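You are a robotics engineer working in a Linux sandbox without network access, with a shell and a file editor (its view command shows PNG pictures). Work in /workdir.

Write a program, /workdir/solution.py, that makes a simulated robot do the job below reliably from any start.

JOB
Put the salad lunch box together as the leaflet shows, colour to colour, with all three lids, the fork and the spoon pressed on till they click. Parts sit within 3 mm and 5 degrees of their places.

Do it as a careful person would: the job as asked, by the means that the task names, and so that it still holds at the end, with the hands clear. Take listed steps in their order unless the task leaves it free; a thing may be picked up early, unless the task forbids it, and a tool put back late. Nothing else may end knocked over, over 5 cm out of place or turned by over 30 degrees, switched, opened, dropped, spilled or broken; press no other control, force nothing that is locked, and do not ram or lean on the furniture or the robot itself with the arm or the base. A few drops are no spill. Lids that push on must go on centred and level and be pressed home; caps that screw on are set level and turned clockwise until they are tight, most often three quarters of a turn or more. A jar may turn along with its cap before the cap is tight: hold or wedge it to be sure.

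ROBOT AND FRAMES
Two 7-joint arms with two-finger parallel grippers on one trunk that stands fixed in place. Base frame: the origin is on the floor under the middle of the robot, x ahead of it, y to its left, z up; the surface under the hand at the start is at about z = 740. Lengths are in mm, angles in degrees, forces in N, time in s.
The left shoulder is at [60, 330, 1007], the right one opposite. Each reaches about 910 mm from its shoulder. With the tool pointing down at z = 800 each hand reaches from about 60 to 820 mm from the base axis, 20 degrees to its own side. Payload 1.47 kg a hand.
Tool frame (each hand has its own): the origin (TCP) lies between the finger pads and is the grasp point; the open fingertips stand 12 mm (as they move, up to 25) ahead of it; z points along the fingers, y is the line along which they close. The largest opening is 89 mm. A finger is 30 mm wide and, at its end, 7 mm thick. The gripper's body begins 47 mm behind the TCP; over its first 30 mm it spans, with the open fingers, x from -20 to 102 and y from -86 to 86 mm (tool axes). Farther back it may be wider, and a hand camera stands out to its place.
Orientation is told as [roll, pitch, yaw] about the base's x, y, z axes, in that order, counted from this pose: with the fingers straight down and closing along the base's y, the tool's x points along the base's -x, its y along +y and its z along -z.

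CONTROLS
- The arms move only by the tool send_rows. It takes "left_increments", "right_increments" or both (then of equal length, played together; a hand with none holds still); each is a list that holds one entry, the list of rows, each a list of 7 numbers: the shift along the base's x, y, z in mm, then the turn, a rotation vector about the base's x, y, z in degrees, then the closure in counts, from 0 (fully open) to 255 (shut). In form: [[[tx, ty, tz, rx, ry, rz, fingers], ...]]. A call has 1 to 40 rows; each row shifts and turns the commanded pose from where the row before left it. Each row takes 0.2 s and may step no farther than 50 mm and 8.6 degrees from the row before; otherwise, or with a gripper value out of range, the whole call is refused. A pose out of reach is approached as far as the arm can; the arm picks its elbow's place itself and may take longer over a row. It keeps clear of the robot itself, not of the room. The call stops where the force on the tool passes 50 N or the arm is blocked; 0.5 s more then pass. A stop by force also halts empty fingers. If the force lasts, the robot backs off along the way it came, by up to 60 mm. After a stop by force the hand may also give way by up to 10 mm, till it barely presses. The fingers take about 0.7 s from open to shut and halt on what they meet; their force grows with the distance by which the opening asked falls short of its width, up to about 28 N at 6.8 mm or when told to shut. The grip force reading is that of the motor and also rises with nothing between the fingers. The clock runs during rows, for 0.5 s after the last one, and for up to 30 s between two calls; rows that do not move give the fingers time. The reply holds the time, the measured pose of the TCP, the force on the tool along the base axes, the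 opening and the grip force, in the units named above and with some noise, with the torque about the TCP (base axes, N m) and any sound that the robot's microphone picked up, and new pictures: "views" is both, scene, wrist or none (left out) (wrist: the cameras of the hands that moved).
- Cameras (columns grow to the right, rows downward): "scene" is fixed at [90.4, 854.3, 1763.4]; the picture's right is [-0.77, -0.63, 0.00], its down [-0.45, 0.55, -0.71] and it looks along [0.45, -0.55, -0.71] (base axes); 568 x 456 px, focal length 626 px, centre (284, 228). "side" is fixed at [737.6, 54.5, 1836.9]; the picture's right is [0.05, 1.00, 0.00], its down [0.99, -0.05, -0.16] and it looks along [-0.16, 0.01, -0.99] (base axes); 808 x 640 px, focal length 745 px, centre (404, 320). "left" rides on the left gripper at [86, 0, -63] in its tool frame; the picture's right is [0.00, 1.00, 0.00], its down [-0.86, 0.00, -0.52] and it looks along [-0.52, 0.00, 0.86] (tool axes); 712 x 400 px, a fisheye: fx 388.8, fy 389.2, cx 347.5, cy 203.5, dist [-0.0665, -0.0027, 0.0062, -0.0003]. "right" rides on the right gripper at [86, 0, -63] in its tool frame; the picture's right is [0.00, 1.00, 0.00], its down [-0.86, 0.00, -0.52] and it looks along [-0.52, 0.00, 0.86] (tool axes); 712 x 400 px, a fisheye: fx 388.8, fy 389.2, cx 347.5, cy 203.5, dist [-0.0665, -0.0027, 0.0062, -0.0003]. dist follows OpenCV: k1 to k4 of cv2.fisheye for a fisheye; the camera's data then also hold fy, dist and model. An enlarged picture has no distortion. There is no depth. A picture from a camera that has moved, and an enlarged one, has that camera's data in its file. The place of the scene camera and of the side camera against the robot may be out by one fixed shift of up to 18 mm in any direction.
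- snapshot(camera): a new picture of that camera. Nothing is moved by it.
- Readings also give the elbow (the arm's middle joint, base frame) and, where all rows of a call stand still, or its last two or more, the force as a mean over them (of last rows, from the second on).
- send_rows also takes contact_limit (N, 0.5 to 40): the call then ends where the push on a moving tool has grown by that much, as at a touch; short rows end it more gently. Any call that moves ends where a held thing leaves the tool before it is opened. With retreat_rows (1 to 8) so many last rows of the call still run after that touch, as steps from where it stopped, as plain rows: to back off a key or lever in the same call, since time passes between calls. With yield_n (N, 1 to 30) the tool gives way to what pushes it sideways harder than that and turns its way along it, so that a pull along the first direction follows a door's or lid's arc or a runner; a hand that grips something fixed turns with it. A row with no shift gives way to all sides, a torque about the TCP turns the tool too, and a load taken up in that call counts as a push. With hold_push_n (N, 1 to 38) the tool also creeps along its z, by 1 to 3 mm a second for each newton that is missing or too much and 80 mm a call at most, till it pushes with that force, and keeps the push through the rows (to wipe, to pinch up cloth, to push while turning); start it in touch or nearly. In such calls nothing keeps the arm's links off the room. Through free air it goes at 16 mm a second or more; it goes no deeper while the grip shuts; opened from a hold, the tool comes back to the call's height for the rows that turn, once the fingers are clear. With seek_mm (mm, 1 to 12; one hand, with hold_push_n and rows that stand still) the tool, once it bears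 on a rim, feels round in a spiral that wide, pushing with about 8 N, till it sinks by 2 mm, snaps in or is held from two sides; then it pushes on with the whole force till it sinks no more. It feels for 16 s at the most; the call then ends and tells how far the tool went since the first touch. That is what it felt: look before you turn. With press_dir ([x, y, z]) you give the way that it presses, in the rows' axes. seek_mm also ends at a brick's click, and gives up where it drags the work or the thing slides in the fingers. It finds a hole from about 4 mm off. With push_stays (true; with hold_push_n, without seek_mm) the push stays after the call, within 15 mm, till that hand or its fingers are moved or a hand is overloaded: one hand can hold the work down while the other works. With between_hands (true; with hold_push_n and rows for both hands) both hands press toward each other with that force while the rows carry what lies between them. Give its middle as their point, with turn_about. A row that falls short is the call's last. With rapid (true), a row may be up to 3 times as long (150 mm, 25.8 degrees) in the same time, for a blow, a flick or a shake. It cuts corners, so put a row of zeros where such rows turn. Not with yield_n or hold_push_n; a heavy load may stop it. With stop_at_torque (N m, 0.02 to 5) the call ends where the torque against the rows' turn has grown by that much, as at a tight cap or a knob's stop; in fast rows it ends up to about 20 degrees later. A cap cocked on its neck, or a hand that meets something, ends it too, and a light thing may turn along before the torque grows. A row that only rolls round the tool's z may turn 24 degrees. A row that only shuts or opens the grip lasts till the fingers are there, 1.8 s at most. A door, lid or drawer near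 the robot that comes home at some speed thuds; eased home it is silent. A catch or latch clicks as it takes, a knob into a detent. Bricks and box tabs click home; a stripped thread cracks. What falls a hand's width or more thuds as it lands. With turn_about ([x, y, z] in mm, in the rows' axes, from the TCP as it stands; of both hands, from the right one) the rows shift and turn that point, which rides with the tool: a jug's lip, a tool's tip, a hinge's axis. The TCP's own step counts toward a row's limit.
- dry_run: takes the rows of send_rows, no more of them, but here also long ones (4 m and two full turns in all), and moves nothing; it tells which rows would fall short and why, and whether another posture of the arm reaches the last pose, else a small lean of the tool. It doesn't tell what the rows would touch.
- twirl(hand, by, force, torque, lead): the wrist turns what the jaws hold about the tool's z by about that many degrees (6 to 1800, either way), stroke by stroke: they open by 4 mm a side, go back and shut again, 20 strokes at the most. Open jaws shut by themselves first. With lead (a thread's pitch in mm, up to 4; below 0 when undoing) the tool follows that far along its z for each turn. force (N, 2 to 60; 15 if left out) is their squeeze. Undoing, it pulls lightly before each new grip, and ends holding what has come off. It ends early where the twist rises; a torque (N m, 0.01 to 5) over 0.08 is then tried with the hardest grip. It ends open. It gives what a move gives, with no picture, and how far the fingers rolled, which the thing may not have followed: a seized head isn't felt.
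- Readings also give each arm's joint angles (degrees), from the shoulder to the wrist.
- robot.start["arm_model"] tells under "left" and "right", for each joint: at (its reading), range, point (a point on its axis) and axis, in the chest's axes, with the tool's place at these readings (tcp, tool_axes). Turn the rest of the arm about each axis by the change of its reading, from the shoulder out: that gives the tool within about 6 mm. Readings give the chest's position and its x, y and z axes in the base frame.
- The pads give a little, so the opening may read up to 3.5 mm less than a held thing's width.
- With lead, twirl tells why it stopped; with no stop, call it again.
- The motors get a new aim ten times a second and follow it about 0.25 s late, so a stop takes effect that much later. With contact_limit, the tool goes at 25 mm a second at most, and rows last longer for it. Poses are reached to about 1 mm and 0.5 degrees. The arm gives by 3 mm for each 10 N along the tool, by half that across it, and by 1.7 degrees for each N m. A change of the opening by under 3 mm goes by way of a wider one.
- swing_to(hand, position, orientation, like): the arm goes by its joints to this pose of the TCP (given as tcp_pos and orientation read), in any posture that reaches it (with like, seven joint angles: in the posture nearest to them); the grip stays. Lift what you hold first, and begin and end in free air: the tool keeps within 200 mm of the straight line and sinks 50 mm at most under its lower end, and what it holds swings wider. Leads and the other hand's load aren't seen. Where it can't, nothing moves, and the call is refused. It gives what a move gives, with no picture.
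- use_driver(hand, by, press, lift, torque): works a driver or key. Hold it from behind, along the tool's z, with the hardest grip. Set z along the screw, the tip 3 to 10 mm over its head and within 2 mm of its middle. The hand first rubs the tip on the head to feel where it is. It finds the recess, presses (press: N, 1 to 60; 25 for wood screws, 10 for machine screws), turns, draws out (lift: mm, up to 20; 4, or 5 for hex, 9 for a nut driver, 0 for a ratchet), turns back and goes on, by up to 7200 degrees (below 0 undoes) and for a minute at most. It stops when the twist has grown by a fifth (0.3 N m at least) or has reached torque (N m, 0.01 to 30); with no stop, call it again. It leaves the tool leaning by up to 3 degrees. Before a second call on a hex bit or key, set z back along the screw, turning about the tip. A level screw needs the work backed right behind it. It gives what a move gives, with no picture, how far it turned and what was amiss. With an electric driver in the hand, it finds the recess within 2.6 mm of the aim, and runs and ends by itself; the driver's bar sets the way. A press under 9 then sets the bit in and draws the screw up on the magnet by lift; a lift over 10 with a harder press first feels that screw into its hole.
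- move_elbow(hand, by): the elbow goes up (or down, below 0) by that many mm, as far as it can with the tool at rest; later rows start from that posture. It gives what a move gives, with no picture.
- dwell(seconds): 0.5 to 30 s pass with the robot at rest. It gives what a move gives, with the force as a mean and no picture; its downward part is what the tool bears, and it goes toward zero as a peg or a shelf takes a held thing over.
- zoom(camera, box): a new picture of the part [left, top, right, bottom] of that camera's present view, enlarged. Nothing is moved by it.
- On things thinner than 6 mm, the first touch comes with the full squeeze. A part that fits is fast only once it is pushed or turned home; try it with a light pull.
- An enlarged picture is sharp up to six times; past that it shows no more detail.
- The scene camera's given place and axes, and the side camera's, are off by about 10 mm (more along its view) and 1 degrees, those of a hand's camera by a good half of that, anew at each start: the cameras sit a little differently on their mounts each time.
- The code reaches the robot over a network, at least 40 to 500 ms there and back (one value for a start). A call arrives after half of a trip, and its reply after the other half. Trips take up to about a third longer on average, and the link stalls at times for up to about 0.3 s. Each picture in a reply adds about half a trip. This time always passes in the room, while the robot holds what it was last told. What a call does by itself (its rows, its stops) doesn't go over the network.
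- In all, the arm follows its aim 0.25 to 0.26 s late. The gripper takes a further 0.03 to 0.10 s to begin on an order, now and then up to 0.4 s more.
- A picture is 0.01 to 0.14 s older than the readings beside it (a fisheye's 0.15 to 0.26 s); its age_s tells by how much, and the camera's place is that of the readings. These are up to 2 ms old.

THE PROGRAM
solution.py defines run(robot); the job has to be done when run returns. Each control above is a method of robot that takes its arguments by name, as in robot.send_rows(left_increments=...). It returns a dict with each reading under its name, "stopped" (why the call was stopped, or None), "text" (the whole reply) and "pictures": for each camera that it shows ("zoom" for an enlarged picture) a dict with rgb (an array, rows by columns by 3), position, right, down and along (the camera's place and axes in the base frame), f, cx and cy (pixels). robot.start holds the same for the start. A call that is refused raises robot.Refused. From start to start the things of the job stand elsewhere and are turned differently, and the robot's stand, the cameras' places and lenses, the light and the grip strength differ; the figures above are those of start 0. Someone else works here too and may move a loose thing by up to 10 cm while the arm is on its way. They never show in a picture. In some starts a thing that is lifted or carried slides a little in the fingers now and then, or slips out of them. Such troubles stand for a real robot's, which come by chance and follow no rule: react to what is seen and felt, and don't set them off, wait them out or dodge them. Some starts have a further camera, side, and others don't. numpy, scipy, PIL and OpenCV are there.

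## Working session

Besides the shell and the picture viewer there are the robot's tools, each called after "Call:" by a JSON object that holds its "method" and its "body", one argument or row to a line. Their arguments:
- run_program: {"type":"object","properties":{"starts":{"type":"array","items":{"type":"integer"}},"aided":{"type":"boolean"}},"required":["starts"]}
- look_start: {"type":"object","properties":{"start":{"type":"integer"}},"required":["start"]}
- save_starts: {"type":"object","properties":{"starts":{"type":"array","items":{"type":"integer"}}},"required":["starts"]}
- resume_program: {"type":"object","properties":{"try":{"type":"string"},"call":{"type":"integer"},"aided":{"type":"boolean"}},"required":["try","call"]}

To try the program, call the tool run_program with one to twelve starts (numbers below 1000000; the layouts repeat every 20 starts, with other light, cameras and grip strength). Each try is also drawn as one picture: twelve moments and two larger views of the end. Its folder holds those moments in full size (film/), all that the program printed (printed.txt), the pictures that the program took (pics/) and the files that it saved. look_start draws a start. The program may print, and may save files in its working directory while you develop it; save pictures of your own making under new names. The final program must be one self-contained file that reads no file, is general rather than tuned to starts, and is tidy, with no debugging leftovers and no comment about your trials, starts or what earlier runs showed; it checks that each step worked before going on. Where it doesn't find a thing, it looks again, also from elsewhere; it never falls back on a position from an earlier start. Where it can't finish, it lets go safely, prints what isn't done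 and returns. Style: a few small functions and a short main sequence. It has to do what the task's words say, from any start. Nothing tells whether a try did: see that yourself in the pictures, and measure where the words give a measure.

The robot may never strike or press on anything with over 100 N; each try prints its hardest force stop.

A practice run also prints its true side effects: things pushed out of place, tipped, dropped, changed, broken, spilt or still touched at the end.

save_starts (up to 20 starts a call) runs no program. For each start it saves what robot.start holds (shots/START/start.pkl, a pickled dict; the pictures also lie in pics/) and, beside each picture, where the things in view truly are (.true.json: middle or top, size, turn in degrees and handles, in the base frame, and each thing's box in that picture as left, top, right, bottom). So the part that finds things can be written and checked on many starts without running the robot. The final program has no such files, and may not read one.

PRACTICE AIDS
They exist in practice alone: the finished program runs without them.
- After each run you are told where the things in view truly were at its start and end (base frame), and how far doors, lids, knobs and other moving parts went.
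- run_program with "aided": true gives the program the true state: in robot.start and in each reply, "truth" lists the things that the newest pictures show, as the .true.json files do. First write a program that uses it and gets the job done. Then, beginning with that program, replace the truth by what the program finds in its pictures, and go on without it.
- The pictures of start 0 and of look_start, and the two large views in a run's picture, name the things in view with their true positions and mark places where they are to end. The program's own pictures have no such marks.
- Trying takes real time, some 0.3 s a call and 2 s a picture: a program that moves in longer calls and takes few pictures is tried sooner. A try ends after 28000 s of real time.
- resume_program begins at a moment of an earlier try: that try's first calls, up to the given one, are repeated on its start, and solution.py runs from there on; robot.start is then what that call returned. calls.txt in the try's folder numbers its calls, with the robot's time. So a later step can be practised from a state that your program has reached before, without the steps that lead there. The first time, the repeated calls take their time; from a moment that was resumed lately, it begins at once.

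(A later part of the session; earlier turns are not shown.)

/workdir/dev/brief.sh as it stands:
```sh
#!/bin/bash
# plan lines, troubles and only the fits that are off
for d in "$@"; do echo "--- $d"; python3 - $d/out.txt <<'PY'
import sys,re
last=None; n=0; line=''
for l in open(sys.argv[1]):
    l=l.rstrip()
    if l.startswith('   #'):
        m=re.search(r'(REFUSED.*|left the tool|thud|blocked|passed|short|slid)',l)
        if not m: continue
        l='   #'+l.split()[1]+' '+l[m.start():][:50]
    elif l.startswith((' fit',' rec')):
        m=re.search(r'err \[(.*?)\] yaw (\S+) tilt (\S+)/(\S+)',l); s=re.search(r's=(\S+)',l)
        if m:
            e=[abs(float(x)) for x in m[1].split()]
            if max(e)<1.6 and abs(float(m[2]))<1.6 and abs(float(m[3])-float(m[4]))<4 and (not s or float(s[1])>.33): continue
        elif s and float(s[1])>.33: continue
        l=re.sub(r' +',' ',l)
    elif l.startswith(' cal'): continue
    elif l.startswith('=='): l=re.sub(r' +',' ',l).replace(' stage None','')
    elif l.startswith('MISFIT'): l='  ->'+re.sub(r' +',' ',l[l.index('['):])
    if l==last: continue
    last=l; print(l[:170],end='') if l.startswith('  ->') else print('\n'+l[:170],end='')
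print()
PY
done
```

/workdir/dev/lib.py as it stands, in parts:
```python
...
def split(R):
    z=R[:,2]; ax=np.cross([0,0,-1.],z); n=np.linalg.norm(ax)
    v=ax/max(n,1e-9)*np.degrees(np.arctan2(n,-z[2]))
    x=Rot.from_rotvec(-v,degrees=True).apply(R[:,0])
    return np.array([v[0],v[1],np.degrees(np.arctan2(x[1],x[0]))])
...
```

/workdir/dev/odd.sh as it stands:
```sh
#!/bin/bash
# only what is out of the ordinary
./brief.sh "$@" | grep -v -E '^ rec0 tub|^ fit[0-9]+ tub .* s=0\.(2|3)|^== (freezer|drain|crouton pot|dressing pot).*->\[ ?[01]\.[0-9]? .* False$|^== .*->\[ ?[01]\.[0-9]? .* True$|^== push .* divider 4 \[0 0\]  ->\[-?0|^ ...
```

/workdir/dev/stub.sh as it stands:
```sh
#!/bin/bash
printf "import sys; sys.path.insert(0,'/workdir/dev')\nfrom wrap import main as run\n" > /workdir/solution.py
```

Call:
{"method": "run_program", "body": {
  "starts": [200,201,202,203,204,205,206,207,208,209]
}}

```text
start 200: the program ran to its end; ended at 1280 s after 766 calls; force stops 0; side effects: none; picture: runs/035_start200/film.png
truly, at the start (base frame, mm): freezer pack middle [752.0, 282.0, 761.0], turned 0.0 degrees; freezer pack middle [735.0, 384.0, 761.0], turned -160.0 degrees; drain grid middle [557.0, 412.0, 765.0], turned 34.0 degrees; long divider middle [729.0, -50.0, 778.0], turned -90.0 degrees; short divider middle [717.0, 477.0, 778.0], turned 0.0 degrees; dressing pot middle [447.0, 238.0, 762.0], turned -23.0 degrees; crouton pot middle [602.0, 228.0, 774.0], turned 104.0 degrees; dressing lid middle [429.0, 72.0, 747.0], turned 62.0 degrees; crouton lid middle [461.0, -18.0, 747.0], turned 59.0 degrees; lunch box lid middle [667.0, -286.0, 767.0], turned 152.0 degrees; lunch fork middle [529.0, 149.0, 764.0], turned -90.0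 degrees; lunch spoon middle [529.0, -31.0, 764.0], turned -90.0 degrees; lunch board middle [667.0, 112.0, 759.0], turned -90.0 degrees
truly, at the end (base frame, mm): freezer pack middle [694.0, 152.0, 765.0], turned -90.0 degrees; freezer pack middle [762.0, 153.0, 765.0], turned -90.0 degrees; drain grid middle [730.0, 154.0, 787.0], turned -90.0 degrees; long divider middle [728.0, 82.0, 782.0], turned -90.0 degrees; short divider middle [729.0, 44.0, 782.0], turned 0.0 degrees; dressing pot middle [689.0, 43.0, 778.0], turned -62.0 degrees; crouton pot middle [769.0, 44.0, 778.0], turned 90.0 degrees; dressing lid middle [689.0, 43.0, 797.0], turned 81.0 degrees; crouton lid middle [769.0, 44.0, 797.0], turned 42.0 degrees; lunch box lid middle [729.0, 111.0, 827.0], turned -90.0 degrees; lunch fork middle [683.0, 103.0, 833.0], turned -90.0 degrees; lunch spoon middle [775.0, 103.0, 833.0], turned -90.0 degrees; red striped towel middle [655.0, 731.0, 759.0], its own corners [[630.0, 819.0, 753.0], [564.0, 699.0, 741.0], [642.0, 623.0, 742.0], [829.0, 771.0, 742.0]], 31% lying open; green napkin middle [400.0, 783.0, 760.0], its own corners [[421.0, 768.0, 740.0], [383.0, 662.0, 741.0], [446.0, 743.0, 751.0], [382.0, 927.0, 741.0]], 18% lying open
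the freezer pack is no longer where it was
the freezer pack is not in the hand
the dressing lid is not in the hand
the short divider is not in the hand

start 201: the program ran to its end; ended at 1437 s after 762 calls; force stops 0; side effects: none; picture: runs/035_start201/film.png
truly, at the start (base frame, mm): freezer pack middle [702.0, 282.0, 761.0], turned 0.0 degrees; freezer pack middle [644.0, 366.0, 761.0], turned 161.0 degrees; drain grid middle [445.0, 333.0, 765.0], turned 103.0 degrees; long divider middle [679.0, -49.0, 778.0], turned -90.0 degrees; short divider middle [667.0, 477.0, 778.0], turned 0.0 degrees; dressing pot middle [546.0, 507.0, 774.0], turned -35.0 degrees; crouton pot middle [393.0, 148.0, 762.0], turned 65.0 degrees; dressing lid middle [384.0, -51.0, 747.0], turned -84.0 degrees; crouton lid middle [542.0, 169.0, 759.0], turned 75.0 degrees; lunch box lid middle [642.0, -208.0, 767.0], turned 0.0 degrees; lunch fork middle [479.0, 149.0, 764.0], turned -90.0 degrees; lunch spoon middle [479.0, -30.0, 764.0], turned -90.0 degrees; lunch board middle [617.0, 112.0, 759.0], turned -90.0 degrees; lunch tub middle [677.0, 112.0, 785.0], turned -90.0 degrees
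truly, at the end (base frame, mm): freezer pack middle [711.0, 154.0, 765.0], turned -90.0 degrees; freezer pack middle [645.0, 154.0, 765.0], turned 90.0 degrees; drain grid middle [679.0, 156.0, 787.0], turned -91.0 degrees; long divider middle [678.0, 83.0, 782.0], turned -90.0 degrees; short divider middle [678.0, 45.0, 782.0], turned -180.0 degrees; dressing pot middle [638.0, 44.0, 778.0], turned -100.0 degrees; crouton pot middle [718.0, 44.0, 778.0], turned 163.0 degrees; dressing lid middle [638.0, 44.0, 797.0], turned -80.0 degrees; crouton lid middle [718.0, 44.0, 797.0], turned 49.0 degrees; lunch box lid middle [678.0, 112.0, 827.0], turned -90.0 degrees; lunch fork middle [632.0, 105.0, 833.0], turned -90.0 degrees; lunch spoon middle [724.0, 105.0, 833.0], turned -90.0 degrees; red striped towel middle [605.0, 732.0, 759.0], its own corners [[579.0, 819.0, 753.0], [514.0, 699.0, 741.0], [592.0, 623.0, 742.0], [778.0, 772.0, 742.0]], 31% lying open; green napkin middle [349.0, 783.0, 760.0], its own corners [[371.0, 768.0, 740.0], [333.0, 663.0, 741.0], [396.0, 743.0, 751.0], [332.0, 927.0, 741.0]], 18% lying open
the freezer pack is no longer where it was
the long divider is not in the hand

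start 202: the program ran to its end; ended at 970 s after 627 calls; force stops 0; side effects: none; picture: runs/035_start202/film.png
truly, at the start (base frame, mm): freezer pack middle [702.0, 282.0, 761.0], turned 0.0 degrees; freezer pack middle [702.0, 364.0, 761.0], turned 0.0 degrees; drain grid middle [539.0, 474.0, 765.0], turned -19.0 degrees; long divider middle [679.0, -50.0, 778.0], turned -90.0 degrees; short divider middle [667.0, 477.0, 778.0], turned 0.0 degrees; dressing pot middle [710.0, 432.0, 774.0], turned -167.0 degrees; crouton pot middle [428.0, 159.0, 762.0], turned -81.0 degrees; dressing lid middle [388.0, 43.0, 747.0], turned -38.0 degrees; crouton lid middle [484.0, 293.0, 759.0], turned 159.0 degrees; lunch box lid middle [623.0, -281.0, 767.0], turned 146.0 degrees; lunch fork middle [479.0, 149.0, 764.0], turned -90.0 degrees; lunch spoon middle [479.0, -31.0, 764.0], turned -90.0 degrees; lunch board middle [617.0, 112.0, 759.0], turned -90.0 degrees; lunch tub middle [677.0, 112.0, 785.0], turned -90.0 degrees
truly, at the end (base frame, mm): freezer pack middle [644.0, 153.0, 765.0], turned -90.0 degrees; freezer pack middle [711.0, 154.0, 765.0], turned -90.0 degrees; drain grid middle [677.0, 154.0, 787.0], turned -90.0 degrees; long divider middle [677.0, 83.0, 782.0], turned -90.0 degrees; short divider middle [677.0, 45.0, 782.0], turned 180.0 degrees; dressing pot middle [637.0, 44.0, 778.0], turned 144.0 degrees; crouton pot middle [717.0, 44.0, 778.0], turned 155.0 degrees; dressing lid middle [637.0, 44.0, 797.0], turned -41.0 degrees; crouton lid middle [717.0, 44.0, 797.0], turned -164.0 degrees; lunch box lid middle [677.0, 112.0, 827.0], turned -90.0 degrees; lunch fork middle [631.0, 105.0, 833.0], turned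 -90.0 degrees; lunch spoon middle [723.0, 104.0, 833.0], turned -90.0 degrees; red striped towel middle [605.0, 732.0, 759.0], its own corners [[580.0, 819.0, 753.0], [514.0, 699.0, 741.0], [592.0, 623.0, 742.0], [779.0, 771.0, 742.0]], 31% lying open; green napkin middle [350.0, 783.0, 760.0], its own corners [[371.0, 768.0, 740.0], [333.0, 662.0, 741.0], [396.0, 743.0, 751.0], [332.0, 927.0, 741.0]], 18% lying open

start 203: the program ran to its end; ended at 999 s after 644 calls; force stops 0; side effects: none; picture: runs/035_start203/film.png
truly, at the start (base frame, mm): freezer pack middle [702.0, 182.0, 761.0], turned 0.0 degrees; freezer pack middle [702.0, 264.0, 761.0], turned 0.0 degrees; drain grid middle [506.0, 327.0, 765.0], turned -175.0 degrees; long divider middle [679.0, -150.0, 778.0], turned -90.0 degrees; short divider middle [667.0, 377.0, 778.0], turned 0.0 degrees; dressing pot middle [409.0, -89.0, 762.0], turned 54.0 degrees; crouton pot middle [412.0, 109.0, 762.0], turned 28.0 degrees; dressing lid middle [549.0, 157.0, 759.0], turned -4.0 degrees; crouton lid middle [542.0, -88.0, 759.0], turned -90.0 degrees; lunch box lid middle [632.0, -347.0, 767.0], turned -32.0 degrees; lunch fork middle [479.0, 49.0, 764.0], turned -90.0 degrees; lunch spoon middle [479.0, -131.0, 764.0], turned -90.0 degrees; lunch board middle [617.0, 12.0, 759.0], turned -90.0 degrees
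truly, at the end (base frame, mm): freezer pack middle [644.0, 55.0, 765.0], turned -90.0 degrees; freezer pack middle [712.0, 54.0, 765.0], turned -90.0 degrees; drain grid middle [679.0, 55.0, 787.0], turned 90.0 degrees; long divider middle [678.0, -17.0, 782.0], turned -90.0 degrees; short divider middle [678.0, -55.0, 782.0], turned -180.0 degrees; dressing pot middle [638.0, -56.0, 778.0], turned 57.0 degrees; crouton pot middle [718.0, -56.0, 778.0], turned -75.0 degrees; dressing lid middle [638.0, -56.0, 797.0], turned -30.0 degrees; crouton lid middle [718.0, -56.0, 797.0], turned -71.0 degrees; lunch box lid middle [679.0, 12.0, 827.0], turned -90.0 degrees; lunch fork middle [632.0, 4.0, 833.0], turned -90.0 degrees; lunch spoon middle [725.0, 5.0, 833.0], turned -90.0 degrees; red striped towel middle [605.0, 632.0, 759.0], its own corners [[580.0, 719.0, 753.0], [514.0, 599.0, 741.0], [592.0, 523.0, 742.0], [778.0, 671.0, 742.0]], 31% lying open; green napkin middle [350.0, 683.0, 760.0], its own corners [[371.0, 668.0, 740.0], [333.0, 562.0, 741.0], [396.0, 643.0, 751.0], [332.0, 827.0, 741.0]], 18% lying open

start 204: the program ran to its end; ended at 1112 s after 655 calls; force stops 0; side effects: none; picture: runs/035_start204/film.png
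truly, at the start (base frame, mm): freezer pack middle [727.0, 291.0, 761.0], turned 6.0 degrees; freezer pack middle [752.0, 364.0, 761.0], turned 0.0 degrees; drain grid middle [565.0, 406.0, 765.0], turned 141.0 degrees; long divider middle [729.0, -50.0, 778.0], turned -90.0 degrees; short divider middle [717.0, 477.0, 778.0], turned 0.0 degrees; dressing pot middle [583.0, 189.0, 774.0], turned 111.0 degrees; crouton pot middle [468.0, 248.0, 762.0], turned -61.0 degrees; dressing lid middle [445.0, 19.0, 747.0], turned -128.0 degrees; crouton lid middle [457.0, -66.0, 747.0], turned -85.0 degrees; lunch box lid middle [639.0, -282.0, 767.0], turned 160.0 degrees; lunch fork middle [529.0, 149.0, 764.0], turned -90.0 degrees; lunch spoon middle [529.0, -31.0, 764.0], turned -90.0 degrees; green napkin middle [400.0, 783.0, 760.0], its own corners [[421.0, 768.0, 740.0], [383.0, 662.0, 741.0], [446.0, 743.0, 751.0], [382.0, 927.0, 741.0]], 18% lying open; lunch board middle [667.0, 112.0, 759.0], turned -90.0 degrees
truly, at the end (base frame, mm): freezer pack middle [761.0, 154.0, 765.0], turned -90.0 degrees; freezer pack middle [695.0, 154.0, 765.0], turned -90.0 degrees; drain grid middle [729.0, 155.0, 787.0], turned 90.0 degrees; long divider middle [729.0, 83.0, 782.0], turned -90.0 degrees; short divider middle [729.0, 45.0, 782.0], turned 179.0 degrees; dressing pot middle [689.0, 45.0, 778.0], turned 76.0 degrees; crouton pot middle [768.0, 44.0, 778.0], turned 2.0 degrees; dressing lid middle [689.0, 45.0, 797.0], turned -139.0 degrees; crouton lid middle [768.0, 44.0, 797.0], turned -85.0 degrees; lunch box lid middle [729.0, 112.0, 827.0], turned -90.0 degrees; lunch fork middle [683.0, 104.0, 833.0], turned -90.0 degrees; lunch spoon middle [775.0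, 105.0, 833.0], turned -90.0 degrees; red striped towel middle [655.0, 731.0, 759.0], its own corners [[630.0, 819.0, 753.0], [564.0, 699.0, 741.0], [642.0, 623.0, 742.0], [829.0, 771.0, 742.0]], 31% lying open; green napkin middle [400.0, 783.0, 760.0], its own corners [[421.0, 768.0, 740.0], [383.0, 662.0, 741.0], [446.0, 743.0, 751.0], [382.0, 927.0, 741.0]], 18% lying open

start 205: the program ran to its end; ended at 1129 s after 640 calls; force stops 0; side effects: none; picture: runs/035_start205/film.png
truly, at the start (base frame, mm): freezer pack middle [702.0, 132.0, 761.0], turned 0.0 degrees; freezer pack middle [736.0, 249.0, 761.0], turned 78.0 degrees; drain grid middle [488.0, 284.0, 765.0], turned -49.0 degrees; long divider middle [679.0, -200.0, 778.0], turned -90.0 degrees; short divider middle [667.0, 327.0, 778.0], turned 0.0 degrees; dressing pot middle [545.0, -134.0, 774.0], turned 112.0 degrees; crouton pot middle [551.0, 72.0, 774.0], turned 7.0 degrees; dressing lid middle [417.0, -155.0, 747.0], turned -178.0 degrees; crouton lid middle [390.0, 51.0, 747.0], turned 109.0 degrees; lunch box lid middle [641.0, -444.0, 767.0], turned 170.0 degrees; lunch fork middle [479.0, -1.0, 764.0], turned -90.0 degrees; lunch spoon middle [479.0, -181.0, 764.0], turned -90.0 degrees; lunch board middle [617.0, -38.0, 759.0], turned -90.0 degrees; lunch tub middle [677.0, -38.0, 785.0], turned -90.0 degrees
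truly, at the end (base frame, mm): freezer pack middle [710.0, 3.0, 765.0], turned -90.0 degrees; freezer pack middle [643.0, 3.0, 765.0], turned -90.0 degrees; drain grid middle [678.0, 4.0, 787.0], turned -90.0 degrees; long divider middle [678.0, -67.0, 782.0], turned -90.0 degrees; short divider middle [677.0, -105.0, 782.0], turned -1.0 degrees; dressing pot middle [637.0, -105.0, 778.0], turned 141.0 degrees; crouton pot middle [717.0, -105.0, 778.0], turned -12.0 degrees; dressing lid middle [637.0, -105.0, 797.0], turned -145.0 degrees; crouton lid middle [717.0, -105.0, 797.0], turned 103.0 degrees; lunch box lid middle [677.0, -38.0, 827.0], turned -90.0 degrees; lunch fork middle [631.0, -45.0, 833.0], turned -90.0 degrees; lunch spoon middle [723.0, -46.0, 833.0], turned -90.0 degrees; red striped towel middle [605.0, 582.0, 759.0], its own corners [[580.0, 669.0, 753.0], [514.0, 549.0, 741.0], [592.0, 473.0, 742.0], [778.0, 621.0, 742.0]], 31% lying open; green napkin middle [350.0, 633.0, 760.0], its own corners [[371.0, 618.0, 740.0], [333.0, 512.0, 741.0], [396.0, 593.0, 751.0], [332.0, 777.0, 741.0]], 18% lying open
the spoon is not in the hand

start 206: the program ran to its end; ended at 1325 s after 678 calls; force stops 0; side effects: none; picture: runs/035_start206/film.png
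truly, at the start (base frame, mm): freezer pack middle [752.0, 282.0, 761.0], turned 0.0 degrees; freezer pack middle [752.0, 364.0, 761.0], turned 0.0 degrees; drain grid middle [592.0, 479.0, 765.0], turned 69.0 degrees; long divider middle [729.0, -53.0, 778.0], turned -90.0 degrees; short divider middle [717.0, 477.0, 778.0], turned 0.0 degrees; dressing pot middle [484.0, 293.0, 768.0], turned 68.0 degrees; crouton pot middle [444.0, 193.0, 762.0], turned 7.0 degrees; dressing lid middle [592.0, 97.0, 759.0], turned -90.0 degrees; crouton lid middle [592.0, 12.0, 759.0], turned -90.0 degrees; lunch box lid middle [707.0, -224.0, 767.0], turned 68.0 degrees; lunch fork middle [529.0, 149.0, 764.0], turned -90.0 degrees; lunch spoon middle [529.0, -31.0, 764.0], turned -90.0 degrees; lunch board middle [667.0, 112.0, 759.0], turned -90.0 degrees; lunch tub middle [727.0, 112.0, 785.0], turned -90.0 degrees
truly, at the end (base frame, mm): freezer pack middle [762.0, 152.0, 765.0], turned -90.0 degrees; freezer pack middle [695.0, 152.0, 765.0], turned -90.0 degrees; drain grid middle [730.0, 153.0, 787.0], turned -90.0 degrees; long divider middle [729.0, 82.0, 782.0], turned -90.0 degrees; short divider middle [729.0, 44.0, 782.0], turned -180.0 degrees; dressing pot middle [689.0, 44.0, 778.0], turned -72.0 degrees; crouton pot middle [769.0, 44.0, 778.0], turned -97.0 degrees; dressing lid middle [689.0, 44.0, 797.0], turned -114.0 degrees; crouton lid middle [769.0, 44.0, 797.0], turned -102.0 degrees; lunch box lid middle [729.0, 111.0, 827.0], turned -90.0 degrees; lunch fork middle [683.0, 104.0, 833.0], turned -90.0 degrees; lunch spoon middle [775.0, 104.0, 833.0], turned -90.0 degrees; red striped towel middle [655.0, 731.0, 759.0], its own corners [[630.0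, 819.0, 753.0], [564.0, 699.0, 741.0], [642.0, 623.0, 742.0], [829.0, 771.0, 742.0]], 31% lying open; green napkin middle [400.0, 783.0, 760.0], its own corners [[421.0, 768.0, 740.0], [383.0, 662.0, 741.0], [446.0, 743.0, 751.0], [382.0, 927.0, 741.0]], 18% lying open

start 207: the program ran to its end; ended at 1158 s after 714 calls; force stops 0; side effects: none; picture: runs/035_start207/film.png
truly, at the start (base frame, mm): freezer pack middle [722.0, 292.0, 761.0], turned -87.0 degrees; freezer pack middle [643.0, 544.0, 761.0], turned -118.0 degrees; drain grid middle [512.0, 376.0, 765.0], turned -87.0 degrees; long divider middle [729.0, -50.0, 778.0], turned -90.0 degrees; short divider middle [717.0, 477.0, 778.0], turned 0.0 degrees; dressing pot middle [473.0, 253.0, 762.0], turned -105.0 degrees; crouton pot middle [606.0, 87.0, 774.0], turned 10.0 degrees; dressing lid middle [471.0, 136.0, 747.0], turned 67.0 degrees; crouton lid middle [455.0, -11.0, 747.0], turned -7.0 degrees; lunch box lid middle [621.0, -265.0, 767.0], turned -86.0 degrees; lunch fork middle [529.0, 149.0, 764.0], turned -90.0 degrees; lunch spoon middle [529.0, -31.0, 764.0], turned -90.0 degrees; lunch board middle [667.0, 112.0, 759.0], turned -90.0 degrees; lunch tub middle [727.0, 112.0, 785.0], turned -90.0 degrees
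truly, at the end (base frame, mm): freezer pack middle [761.0, 153.0, 765.0], turned -90.0 degrees; freezer pack middle [694.0, 154.0, 765.0], turned 90.0 degrees; drain grid middle [727.0, 156.0, 787.0], turned 90.0 degrees; long divider middle [728.0, 83.0, 782.0], turned -90.0 degrees; short divider middle [728.0, 231.0, 778.0], turned -93.0 degrees; dressing pot middle [689.0, 44.0, 778.0], turned -136.0 degrees; crouton pot middle [766.0, 44.0, 778.0], turned -9.0 degrees; dressing lid middle [689.0, 44.0, 797.0], turned 32.0 degrees; crouton lid middle [766.0, 44.0, 797.0], turned -11.0 degrees; lunch box lid middle [621.0, -265.0, 767.0], turned -86.0 degrees; lunch fork middle [529.0, 149.0, 764.0], turned -90.0 degrees; lunch spoon middle [529.0, -31.0, 764.0], turned -90.0 degrees; red striped towel middle [655.0, 731.0, 759.0], its own corners [[630.0, 819.0, 753.0], [564.0, 699.0, 741.0], [642.0, 623.0, 742.0], [829.0, 771.0, 742.0]], 31% lying open; green napkin middle [400.0, 783.0, 760.0], its own corners [[421.0, 768.0, 740.0], [383.0, 662.0, 741.0], [446.0, 743.0, 751.0], [382.0, 927.0, 741.0]], 18% lying open
the freezer pack is not in the hand
the drain grid is not in the hand
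the short divider is not in the hand
the short divider is not in the hand
the short divider is not in the hand
there is no way to take the short divider
the short divider is not in the hand
the short divider is no longer where it was
there is no way to take the short divider
the short divider is not in the hand
there is no way to take the short divider
the short divider is not in the hand
Stopped: the short divider is not in its place. Not done: short divider, box lid, spoon, fork

start 208: the program ran to its end; ended at 1038 s after 599 calls; force stops 0; side effects: none; picture: runs/035_start208/film.png
truly, at the start (base frame, mm): freezer pack middle [695.0, 254.0, 761.0], turned 52.0 degrees; freezer pack middle [544.0, 255.0, 761.0], turned -16.0 degrees; drain grid middle [553.0, 447.0, 765.0], turned -75.0 degrees; long divider middle [679.0, -100.0, 778.0], turned -90.0 degrees; short divider middle [667.0, 427.0, 778.0], turned 0.0 degrees; dressing pot middle [407.0, 236.0, 762.0], turned -169.0 degrees; crouton pot middle [406.0, -86.0, 762.0], turned -37.0 degrees; dressing lid middle [560.0, -92.0, 759.0], turned 176.0 degrees; crouton lid middle [470.0, -204.0, 759.0], turned -163.0 degrees; lunch box lid middle [646.0, -353.0, 767.0], turned -70.0 degrees; lunch fork middle [479.0, 99.0, 764.0], turned -90.0 degrees; lunch spoon middle [479.0, -81.0, 764.0], turned -90.0 degrees; lunch board middle [617.0, 62.0, 759.0], turned -90.0 degrees; lunch tub middle [677.0, 62.0, 785.0], turned -90.0 degrees
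truly, at the end (base frame, mm): freezer pack middle [643.0, 105.0, 765.0], turned -90.0 degrees; freezer pack middle [710.0, 105.0, 765.0], turned -90.0 degrees; drain grid middle [679.0, 105.0, 787.0], turned -90.0 degrees; long divider middle [677.0, 33.0, 782.0], turned -90.0 degrees; short divider middle [677.0, -6.0, 782.0], turned -180.0 degrees; dressing pot middle [638.0, -6.0, 778.0], turned -110.0 degrees; crouton pot middle [717.0, -5.0, 778.0], turned -33.0 degrees; dressing lid middle [638.0, -6.0, 797.0], turned -166.0 degrees; crouton lid middle [717.0, -5.0, 797.0], turned 149.0 degrees; lunch box lid middle [677.0, 62.0, 827.0], turned -90.0 degrees; lunch fork middle [631.0, 54.0, 833.0], turned -90.0 degrees; lunch spoon middle [723.0, 54.0, 833.0], turned -90.0 degrees; red striped towel middle [605.0, 682.0, 759.0], its own corners [[580.0, 769.0, 753.0], [514.0, 649.0, 741.0], [592.0, 573.0, 742.0], [778.0, 721.0, 742.0]], 31% lying open; green napkin middle [350.0, 733.0, 760.0], its own corners [[371.0, 718.0, 740.0], [333.0, 612.0, 741.0], [396.0, 693.0, 751.0], [332.0, 877.0, 741.0]], 18% lying open

start 209: the program ran to its end; ended at 1234 s after 757 calls; force stops 0; side effects: none; picture: runs/035_start209/film.png
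truly, at the start (base frame, mm): freezer pack middle [752.0, 182.0, 761.0], turned 0.0 degrees; freezer pack middle [752.0, 264.0, 761.0], turned 0.0 degrees; drain grid middle [526.0, 324.0, 765.0], turned -10.0 degrees; long divider middle [729.0, -150.0, 778.0], turned -90.0 degrees; short divider middle [717.0, 377.0, 778.0], turned 0.0 degrees; dressing pot middle [660.0, 323.0, 774.0], turned 177.0 degrees; crouton pot middle [724.0, -208.0, 774.0], turned -60.0 degrees; dressing lid middle [478.0, 184.0, 753.0], turned 163.0 degrees; crouton lid middle [435.0, -39.0, 747.0], turned 140.0 degrees; lunch box lid middle [697.0, -390.0, 767.0], turned 12.0 degrees; lunch fork middle [529.0, 49.0, 764.0], turned -90.0 degrees; lunch spoon middle [529.0, -131.0, 764.0], turned -90.0 degrees; lunch board middle [667.0, 12.0, 759.0], turned -90.0 degrees; lunch tub middle [727.0, 12.0, 785.0], turned -90.0 degrees
truly, at the end (base frame, mm): freezer pack middle [692.0, 50.0, 765.0], turned -89.0 degrees; freezer pack middle [761.0, 51.0, 765.0], turned -89.0 degrees; drain grid middle [728.0, 52.0, 787.0], turned -89.0 degrees; long divider middle [727.0, -21.0, 782.0], turned -90.0 degrees; short divider middle [727.0, -58.0, 782.0], turned -179.0 degrees; dressing pot middle [688.0, -59.0, 778.0], turned -102.0 degrees; crouton pot middle [767.0, -58.0, 778.0], turned -35.0 degrees; dressing lid middle [688.0, -59.0, 797.0], turned -106.0 degrees; crouton lid middle [767.0, -58.0, 797.0], turned -162.0 degrees; lunch box lid middle [727.0, 9.0, 827.0], turned -90.0 degrees; lunch fork middle [681.0, 1.0, 833.0], turned -90.0 degrees; lunch spoon middle [773.0, 1.0, 833.0], turned -90.0 degrees; red striped towel middle [655.0, 631.0, 759.0], its own corners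 [[630.0, 719.0, 753.0], [564.0, 599.0, 741.0], [642.0, 523.0, 742.0], [828.0, 671.0, 742.0]], 31% lying open; green napkin middle [400.0, 683.0, 760.0], its own corners [[421.0, 668.0, 740.0], [383.0, 562.0, 741.0], [446.0, 643.0, 751.0], [382.0, 827.0, 741.0]], 18% lying open
```

```bash
cd /workdir; for d in runs/035*; do echo "-- $d"; cat $d/printed.txt; done; ls runs/035_start200; tail -3 runs/035_start200/calls.txt | cut -c1-300
```

```text
-- runs/035_start200
the freezer pack is no longer where it was
the freezer pack is not in the hand
the dressing lid is not in the hand
the short divider is not in the hand
-- runs/035_start201
the freezer pack is no longer where it was
the long divider is not in the hand
-- runs/035_start202
-- runs/035_start203
-- runs/035_start204
-- runs/035_start205
the spoon is not in the hand
-- runs/035_start206
-- runs/035_start207
the freezer pack is not in the hand
the drain grid is not in the hand
the short divider is not in the hand
the short divider is not in the hand
the short divider is not in the hand
there is no way to take the short divider
the short divider is not in the hand
the short divider is no longer where it was
there is no way to take the short divider
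the short divider is not in the hand
there is no way to take the short divider
the short divider is not in the hand
Stopped: the short divider is not in its place. Not done: short divider, box lid, spoon, fork
-- runs/035_start208
-- runs/035_start209
calls.txt
film
film.png
pics
printed.txt
solution.py
764 1275.8 s send_rows
765 1278.8 s swing_to
766 1279.9 s send_rows
```

View /workdir/runs/035_start207/film.png

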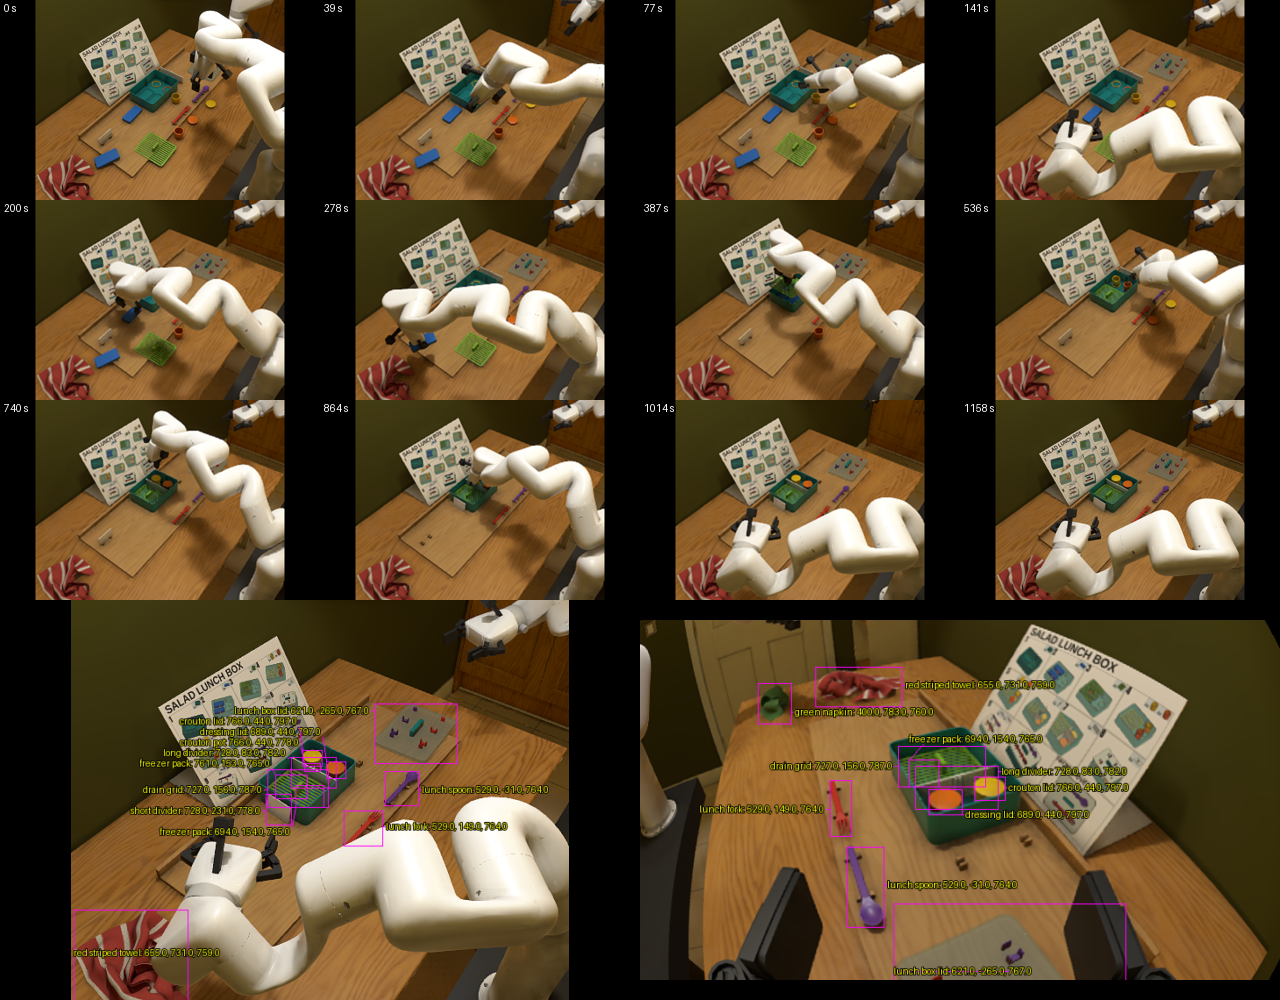

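```bash
cd /workdir; dev/stub.sh; ls runs/035_start207/pics | tail -60 | tr '\n' ' '
```

```text
648_zoom.json 648_zoom.png 651_zoom.json 651_zoom.png 654_zoom.json 654_zoom.png 657_zoom.json 657_zoom.png 664_zoom.json 664_zoom.png 667_zoom.json 667_zoom.png 670_zoom.json 670_zoom.png 673_zoom.json 673_zoom.png 676_zoom.json 676_zoom.png 679_zoom.json 679_zoom.png 687_zoom.json 687_zoom.png 690_zoom.json 690_zoom.png 693_zoom.json 693_zoom.png 697_zoom.json 697_zoom.png 703_zoom.json 703_zoom.png 706_zoom.json 706_zoom.png 709_zoom.json 709_zoom.png 713_zoom.json 713_zoom.png 717_zoom.json 717_zoom.png 720_zoom.json 720_zoom.png 724_zoom.json 724_zoom.png 728_zoom.json 728_zoom.png 737_zoom.json 737_zoom.png 740_zoom.json 740_zoom.png 743_zoom.json 743_zoom.png 747_zoom.json 747_zoom.png 750_zoom.json 750_zoom.png 754_zoom.json 754_zoom.png 758_zoom.json 758_zoom.png 762_zoom.json 762_zoom.png 
```

Call:
{"method": "run_program", "body": {
  "starts": [207,209],
  "aided": true
}}

```text
start 207: the program ran to its end; ended at 1035 s after 637 calls; force stops 0; side effects: none; picture: runs/036_start207/film.png
truly, at the start (base frame, mm): freezer pack middle [722.0, 292.0, 761.0], turned -87.0 degrees; freezer pack middle [643.0, 544.0, 761.0], turned -118.0 degrees; drain grid middle [512.0, 376.0, 765.0], turned -87.0 degrees; long divider middle [729.0, -50.0, 778.0], turned -90.0 degrees; short divider middle [717.0, 477.0, 778.0], turned 0.0 degrees; dressing pot middle [473.0, 253.0, 762.0], turned -105.0 degrees; crouton pot middle [606.0, 87.0, 774.0], turned 10.0 degrees; dressing lid middle [471.0, 136.0, 747.0], turned 67.0 degrees; crouton lid middle [455.0, -11.0, 747.0], turned -7.0 degrees; lunch box lid middle [621.0, -265.0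, 767.0], turned -86.0 degrees; lunch fork middle [529.0, 149.0, 764.0], turned -90.0 degrees; lunch spoon middle [529.0, -31.0, 764.0], turned -90.0 degrees; lunch board middle [667.0, 112.0, 759.0], turned -90.0 degrees; lunch tub middle [727.0, 112.0, 785.0], turned -90.0 degrees
truly, at the end (base frame, mm): freezer pack middle [762.0, 153.0, 765.0], turned -90.0 degrees; freezer pack middle [695.0, 154.0, 765.0], turned 90.0 degrees; drain grid middle [730.0, 155.0, 787.0], turned 90.0 degrees; long divider middle [730.0, 83.0, 782.0], turned -90.0 degrees; short divider middle [730.0, 45.0, 782.0], turned 180.0 degrees; dressing pot middle [690.0, 44.0, 778.0], turned -139.0 degrees; crouton pot middle [769.0, 44.0, 778.0], turned -11.0 degrees; dressing lid middle [690.0, 44.0, 797.0], turned 34.0 degrees; crouton lid middle [769.0, 44.0, 797.0], turned -11.0 degrees; lunch box lid middle [730.0, 112.0, 827.0], turned -90.0 degrees; lunch fork middle [684.0, 104.0, 833.0], turned -90.0 degrees; lunch spoon middle [776.0, 105.0, 833.0], turned -90.0 degrees; red striped towel middle [655.0, 731.0, 759.0], its own corners [[630.0, 819.0, 753.0], [564.0, 699.0, 741.0], [642.0, 623.0, 742.0], [829.0, 771.0, 742.0]], 31% lying open; green napkin middle [400.0, 783.0, 760.0], its own corners [[421.0, 768.0, 740.0], [383.0, 662.0, 741.0], [446.0, 743.0, 751.0], [382.0, 927.0, 741.0]], 18% lying open

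start 209: the program ran to its end; ended at 1188 s after 748 calls; force stops 0; side effects: none; picture: runs/036_start209/film.png
truly, at the start (base frame, mm): freezer pack middle [752.0, 182.0, 761.0], turned 0.0 degrees; freezer pack middle [752.0, 264.0, 761.0], turned 0.0 degrees; drain grid middle [526.0, 324.0, 765.0], turned -10.0 degrees; long divider middle [729.0, -150.0, 778.0], turned -90.0 degrees; short divider middle [717.0, 377.0, 778.0], turned 0.0 degrees; dressing pot middle [660.0, 323.0, 774.0], turned 177.0 degrees; crouton pot middle [724.0, -208.0, 774.0], turned -60.0 degrees; dressing lid middle [478.0, 184.0, 753.0], turned 163.0 degrees; crouton lid middle [435.0, -39.0, 747.0], turned 140.0 degrees; lunch box lid middle [697.0, -390.0, 767.0], turned 12.0 degrees; lunch fork middle [529.0, 49.0, 764.0], turned -90.0 degrees; lunch spoon middle [529.0, -131.0, 764.0], turned -90.0 degrees; lunch board middle [667.0, 12.0, 759.0], turned -90.0 degrees; lunch tub middle [727.0, 12.0, 785.0], turned -90.0 degrees
truly, at the end (base frame, mm): freezer pack middle [694.0, 54.0, 765.0], turned -90.0 degrees; freezer pack middle [761.0, 53.0, 765.0], turned -90.0 degrees; drain grid middle [729.0, 54.0, 787.0], turned -90.0 degrees; long divider middle [728.0, -18.0, 782.0], turned -90.0 degrees; short divider middle [728.0, -56.0, 782.0], turned -180.0 degrees; dressing pot middle [688.0, -57.0, 778.0], turned 149.0 degrees; crouton pot middle [768.0, -57.0, 778.0], turned -36.0 degrees; dressing lid middle [688.0, -57.0, 797.0], turned -102.0 degrees; crouton lid middle [768.0, -57.0, 797.0], turned 97.0 degrees; lunch box lid middle [729.0, 11.0, 827.0], turned -90.0 degrees; lunch fork middle [683.0, 3.0, 833.0], turned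 -90.0 degrees; lunch spoon middle [775.0, 3.0, 833.0], turned -90.0 degrees; red striped towel middle [655.0, 631.0, 759.0], its own corners [[630.0, 719.0, 753.0], [564.0, 599.0, 741.0], [642.0, 523.0, 742.0], [828.0, 671.0, 742.0]], 31% lying open; green napkin middle [400.0, 683.0, 760.0], its own corners [[421.0, 668.0, 740.0], [383.0, 562.0, 741.0], [446.0, 643.0, 751.0], [382.0, 827.0, 741.0]], 18% lying open
```

```bash
cd /workdir/dev; ./odd.sh ../runs/036* | cut -c1-170
```

```text
--- ../runs/036_start207
== freezer pack left cost 21 lean 0 put [ 8. -5. 0. 180.]
   #147 thud | stopped in row 16 (left hand): the held thi
the freezer pack is not in the hand
== long divider right cost 18 lean 30 put [0. 0. 0. 0.]
== short divider left cost 34 lean 20 put [ 12. 0. 0. 180.]
== box lid right cost 44 lean 60 put [0. 0. 0. 0.]
== spoon left cost 32 lean 10 put [1. 8. 0. 0.]  ->[0.2 0.7 0.1] False
== fork left cost 8 lean 0 put [0. 0. 0. 0.]
--- ../runs/036_start209
== freezer pack left cost 23 lean 10 put [ 4. 10. 0. 180.]
   #105 thud | stopped in row 9 (left hand): the held thin
the freezer pack is not in the hand
== freezer pack left cost 35 lean 10 put [ 5. -5. 0. 180.]
 fit25 freezer pack v[43] s=0.05 d=[-6. -0.7 0. 0. -0. 1.1] err [-10.4 -63.1 0.1] yaw -22.9 tilt 0.1/0
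the freezer pack is no longer where it was
== long divider right cost 10 lean 20 put [0. 0. 0. 0.]
== push long divider 4 [0 0]  ->[-1.1]
== short divider left cost 45 lean 40 put [ 12. 0. 0. 180.]
== set down box lid right lean 0 [ 409. -389. 740. 0. 0. -90.]
== box lid right cost 27 lean 40 put [0. 0. 0. 0.]
== spoon left cost 41 lean 30 put [1. 8. 0. 0.]  ->[0.3 0.1 0. ] False
== fork left cost 12 lean 10 put [0. 0. 0. 0.]
```

```bash
cd /workdir; awk '$2>735 && $2<900' runs/035_start207/calls.txt | awk '{printf "%s:%s:%s ", $1,$2,substr($4,1,3)}'; python3 - <<'EOF'
import glob,json,cv2,numpy as np
fs=sorted(glob.glob('/workdir/runs/035_start207/pics/*_zoom.png'))[-72:]
print(json.load(open(fs[0][:-3]+'json')))
ims=[]
for f in fs[:48]:
    im=cv2.resize(cv2.imread(f),(200,200),interpolation=cv2.INTER_AREA); cv2.putText(im,f.split('/')[-1][:3],(3,15),0,.5,(255,255,255),1); ims.append(im)
cv2.imwrite('/tmp/m.png',np.vstack([np.hstack(ims[i:i+8]) for i in range(0,48,8)]))
EOF
```

```text
468:737.5:swi 469:739.5:sen 470:744.2:sen 471:748.0:sen 472:751.0:sen 473:753.4:sen 474:754.5:sen 475:757.5:swi 476:759.9:sen 477:760.0:zoo 478:762.1:swi 479:763.1:sen 480:763.2:zoo 481:765.0:swi 482:766.0:sen 483:766.0:zoo 484:767.6:sen 485:770.4:swi 486:771.4:sen 487:771.5:zoo 488:773.2:sen 489:774.4:sen 490:778.6:sen 491:778.7:zoo 492:782.0:sen 493:783.5:sen 494:785.9:sen 495:790.4:sen 496:791.8:sen 497:793.4:sen 498:794.2:sen 499:796.0:swi 500:797.6:sen 501:797.7:zoo 502:799.9:swi 503:800.9:sen 504:801.0:zoo 505:802.9:swi 506:803.9:sen 507:804.1:zoo 508:814.4:sen 509:816.1:swi 510:817.2:sen 511:817.2:zoo 512:818.8:sen 513:820.2:sen 514:822.0:sen 515:822.1:zoo 516:825.4:sen 517:826.8:sen 518:828.0:sen 519:830.0:sen 520:830.8:sen 521:832.5:swi 522:834.1:sen 523:834.2:zoo 524:836.5:swi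 525:837.5:sen 526:837.6:zoo 527:839.6:swi 528:840.6:sen 529:840.7:zoo 530:851.0:sen 531:852.5:swi 532:853.5:sen 533:853.6:zoo 534:855.3:sen 535:856.5:sen 536:859.1:sen 537:859.2:zoo 538:860.8:sen 539:863.8:sen 540:865.0:sen 541:866.2:sen 542:868.4:sen 543:869.2:sen 544:870.9:swi 545:872.5:sen 546:872.5:zoo 547:874.7:swi 548:875.7:sen 549:875.8:zoo 550:877.8:swi 551:878.8:sen 552:878.9:zoo 553:888.7:sen 554:890.6:swi 555:891.6:sen 556:891.7:zoo 557:894.0:swi 558:895.0:sen 559:895.1:zoo 560:897.0:swi 561:898.0:sen 562:898.1:zoo {'position': [554.7, 120.5, 1003.1], 'right': [-0.1722, -0.985, 0.0047], 'down': [-0.8415, 0.1496, 0.519], 'along': [-0.512, 0.0854, -0.8547], 'f': 1713.6, 'cx': 363.1, 'cy': 767.0, 'age_s': 0.228}
```

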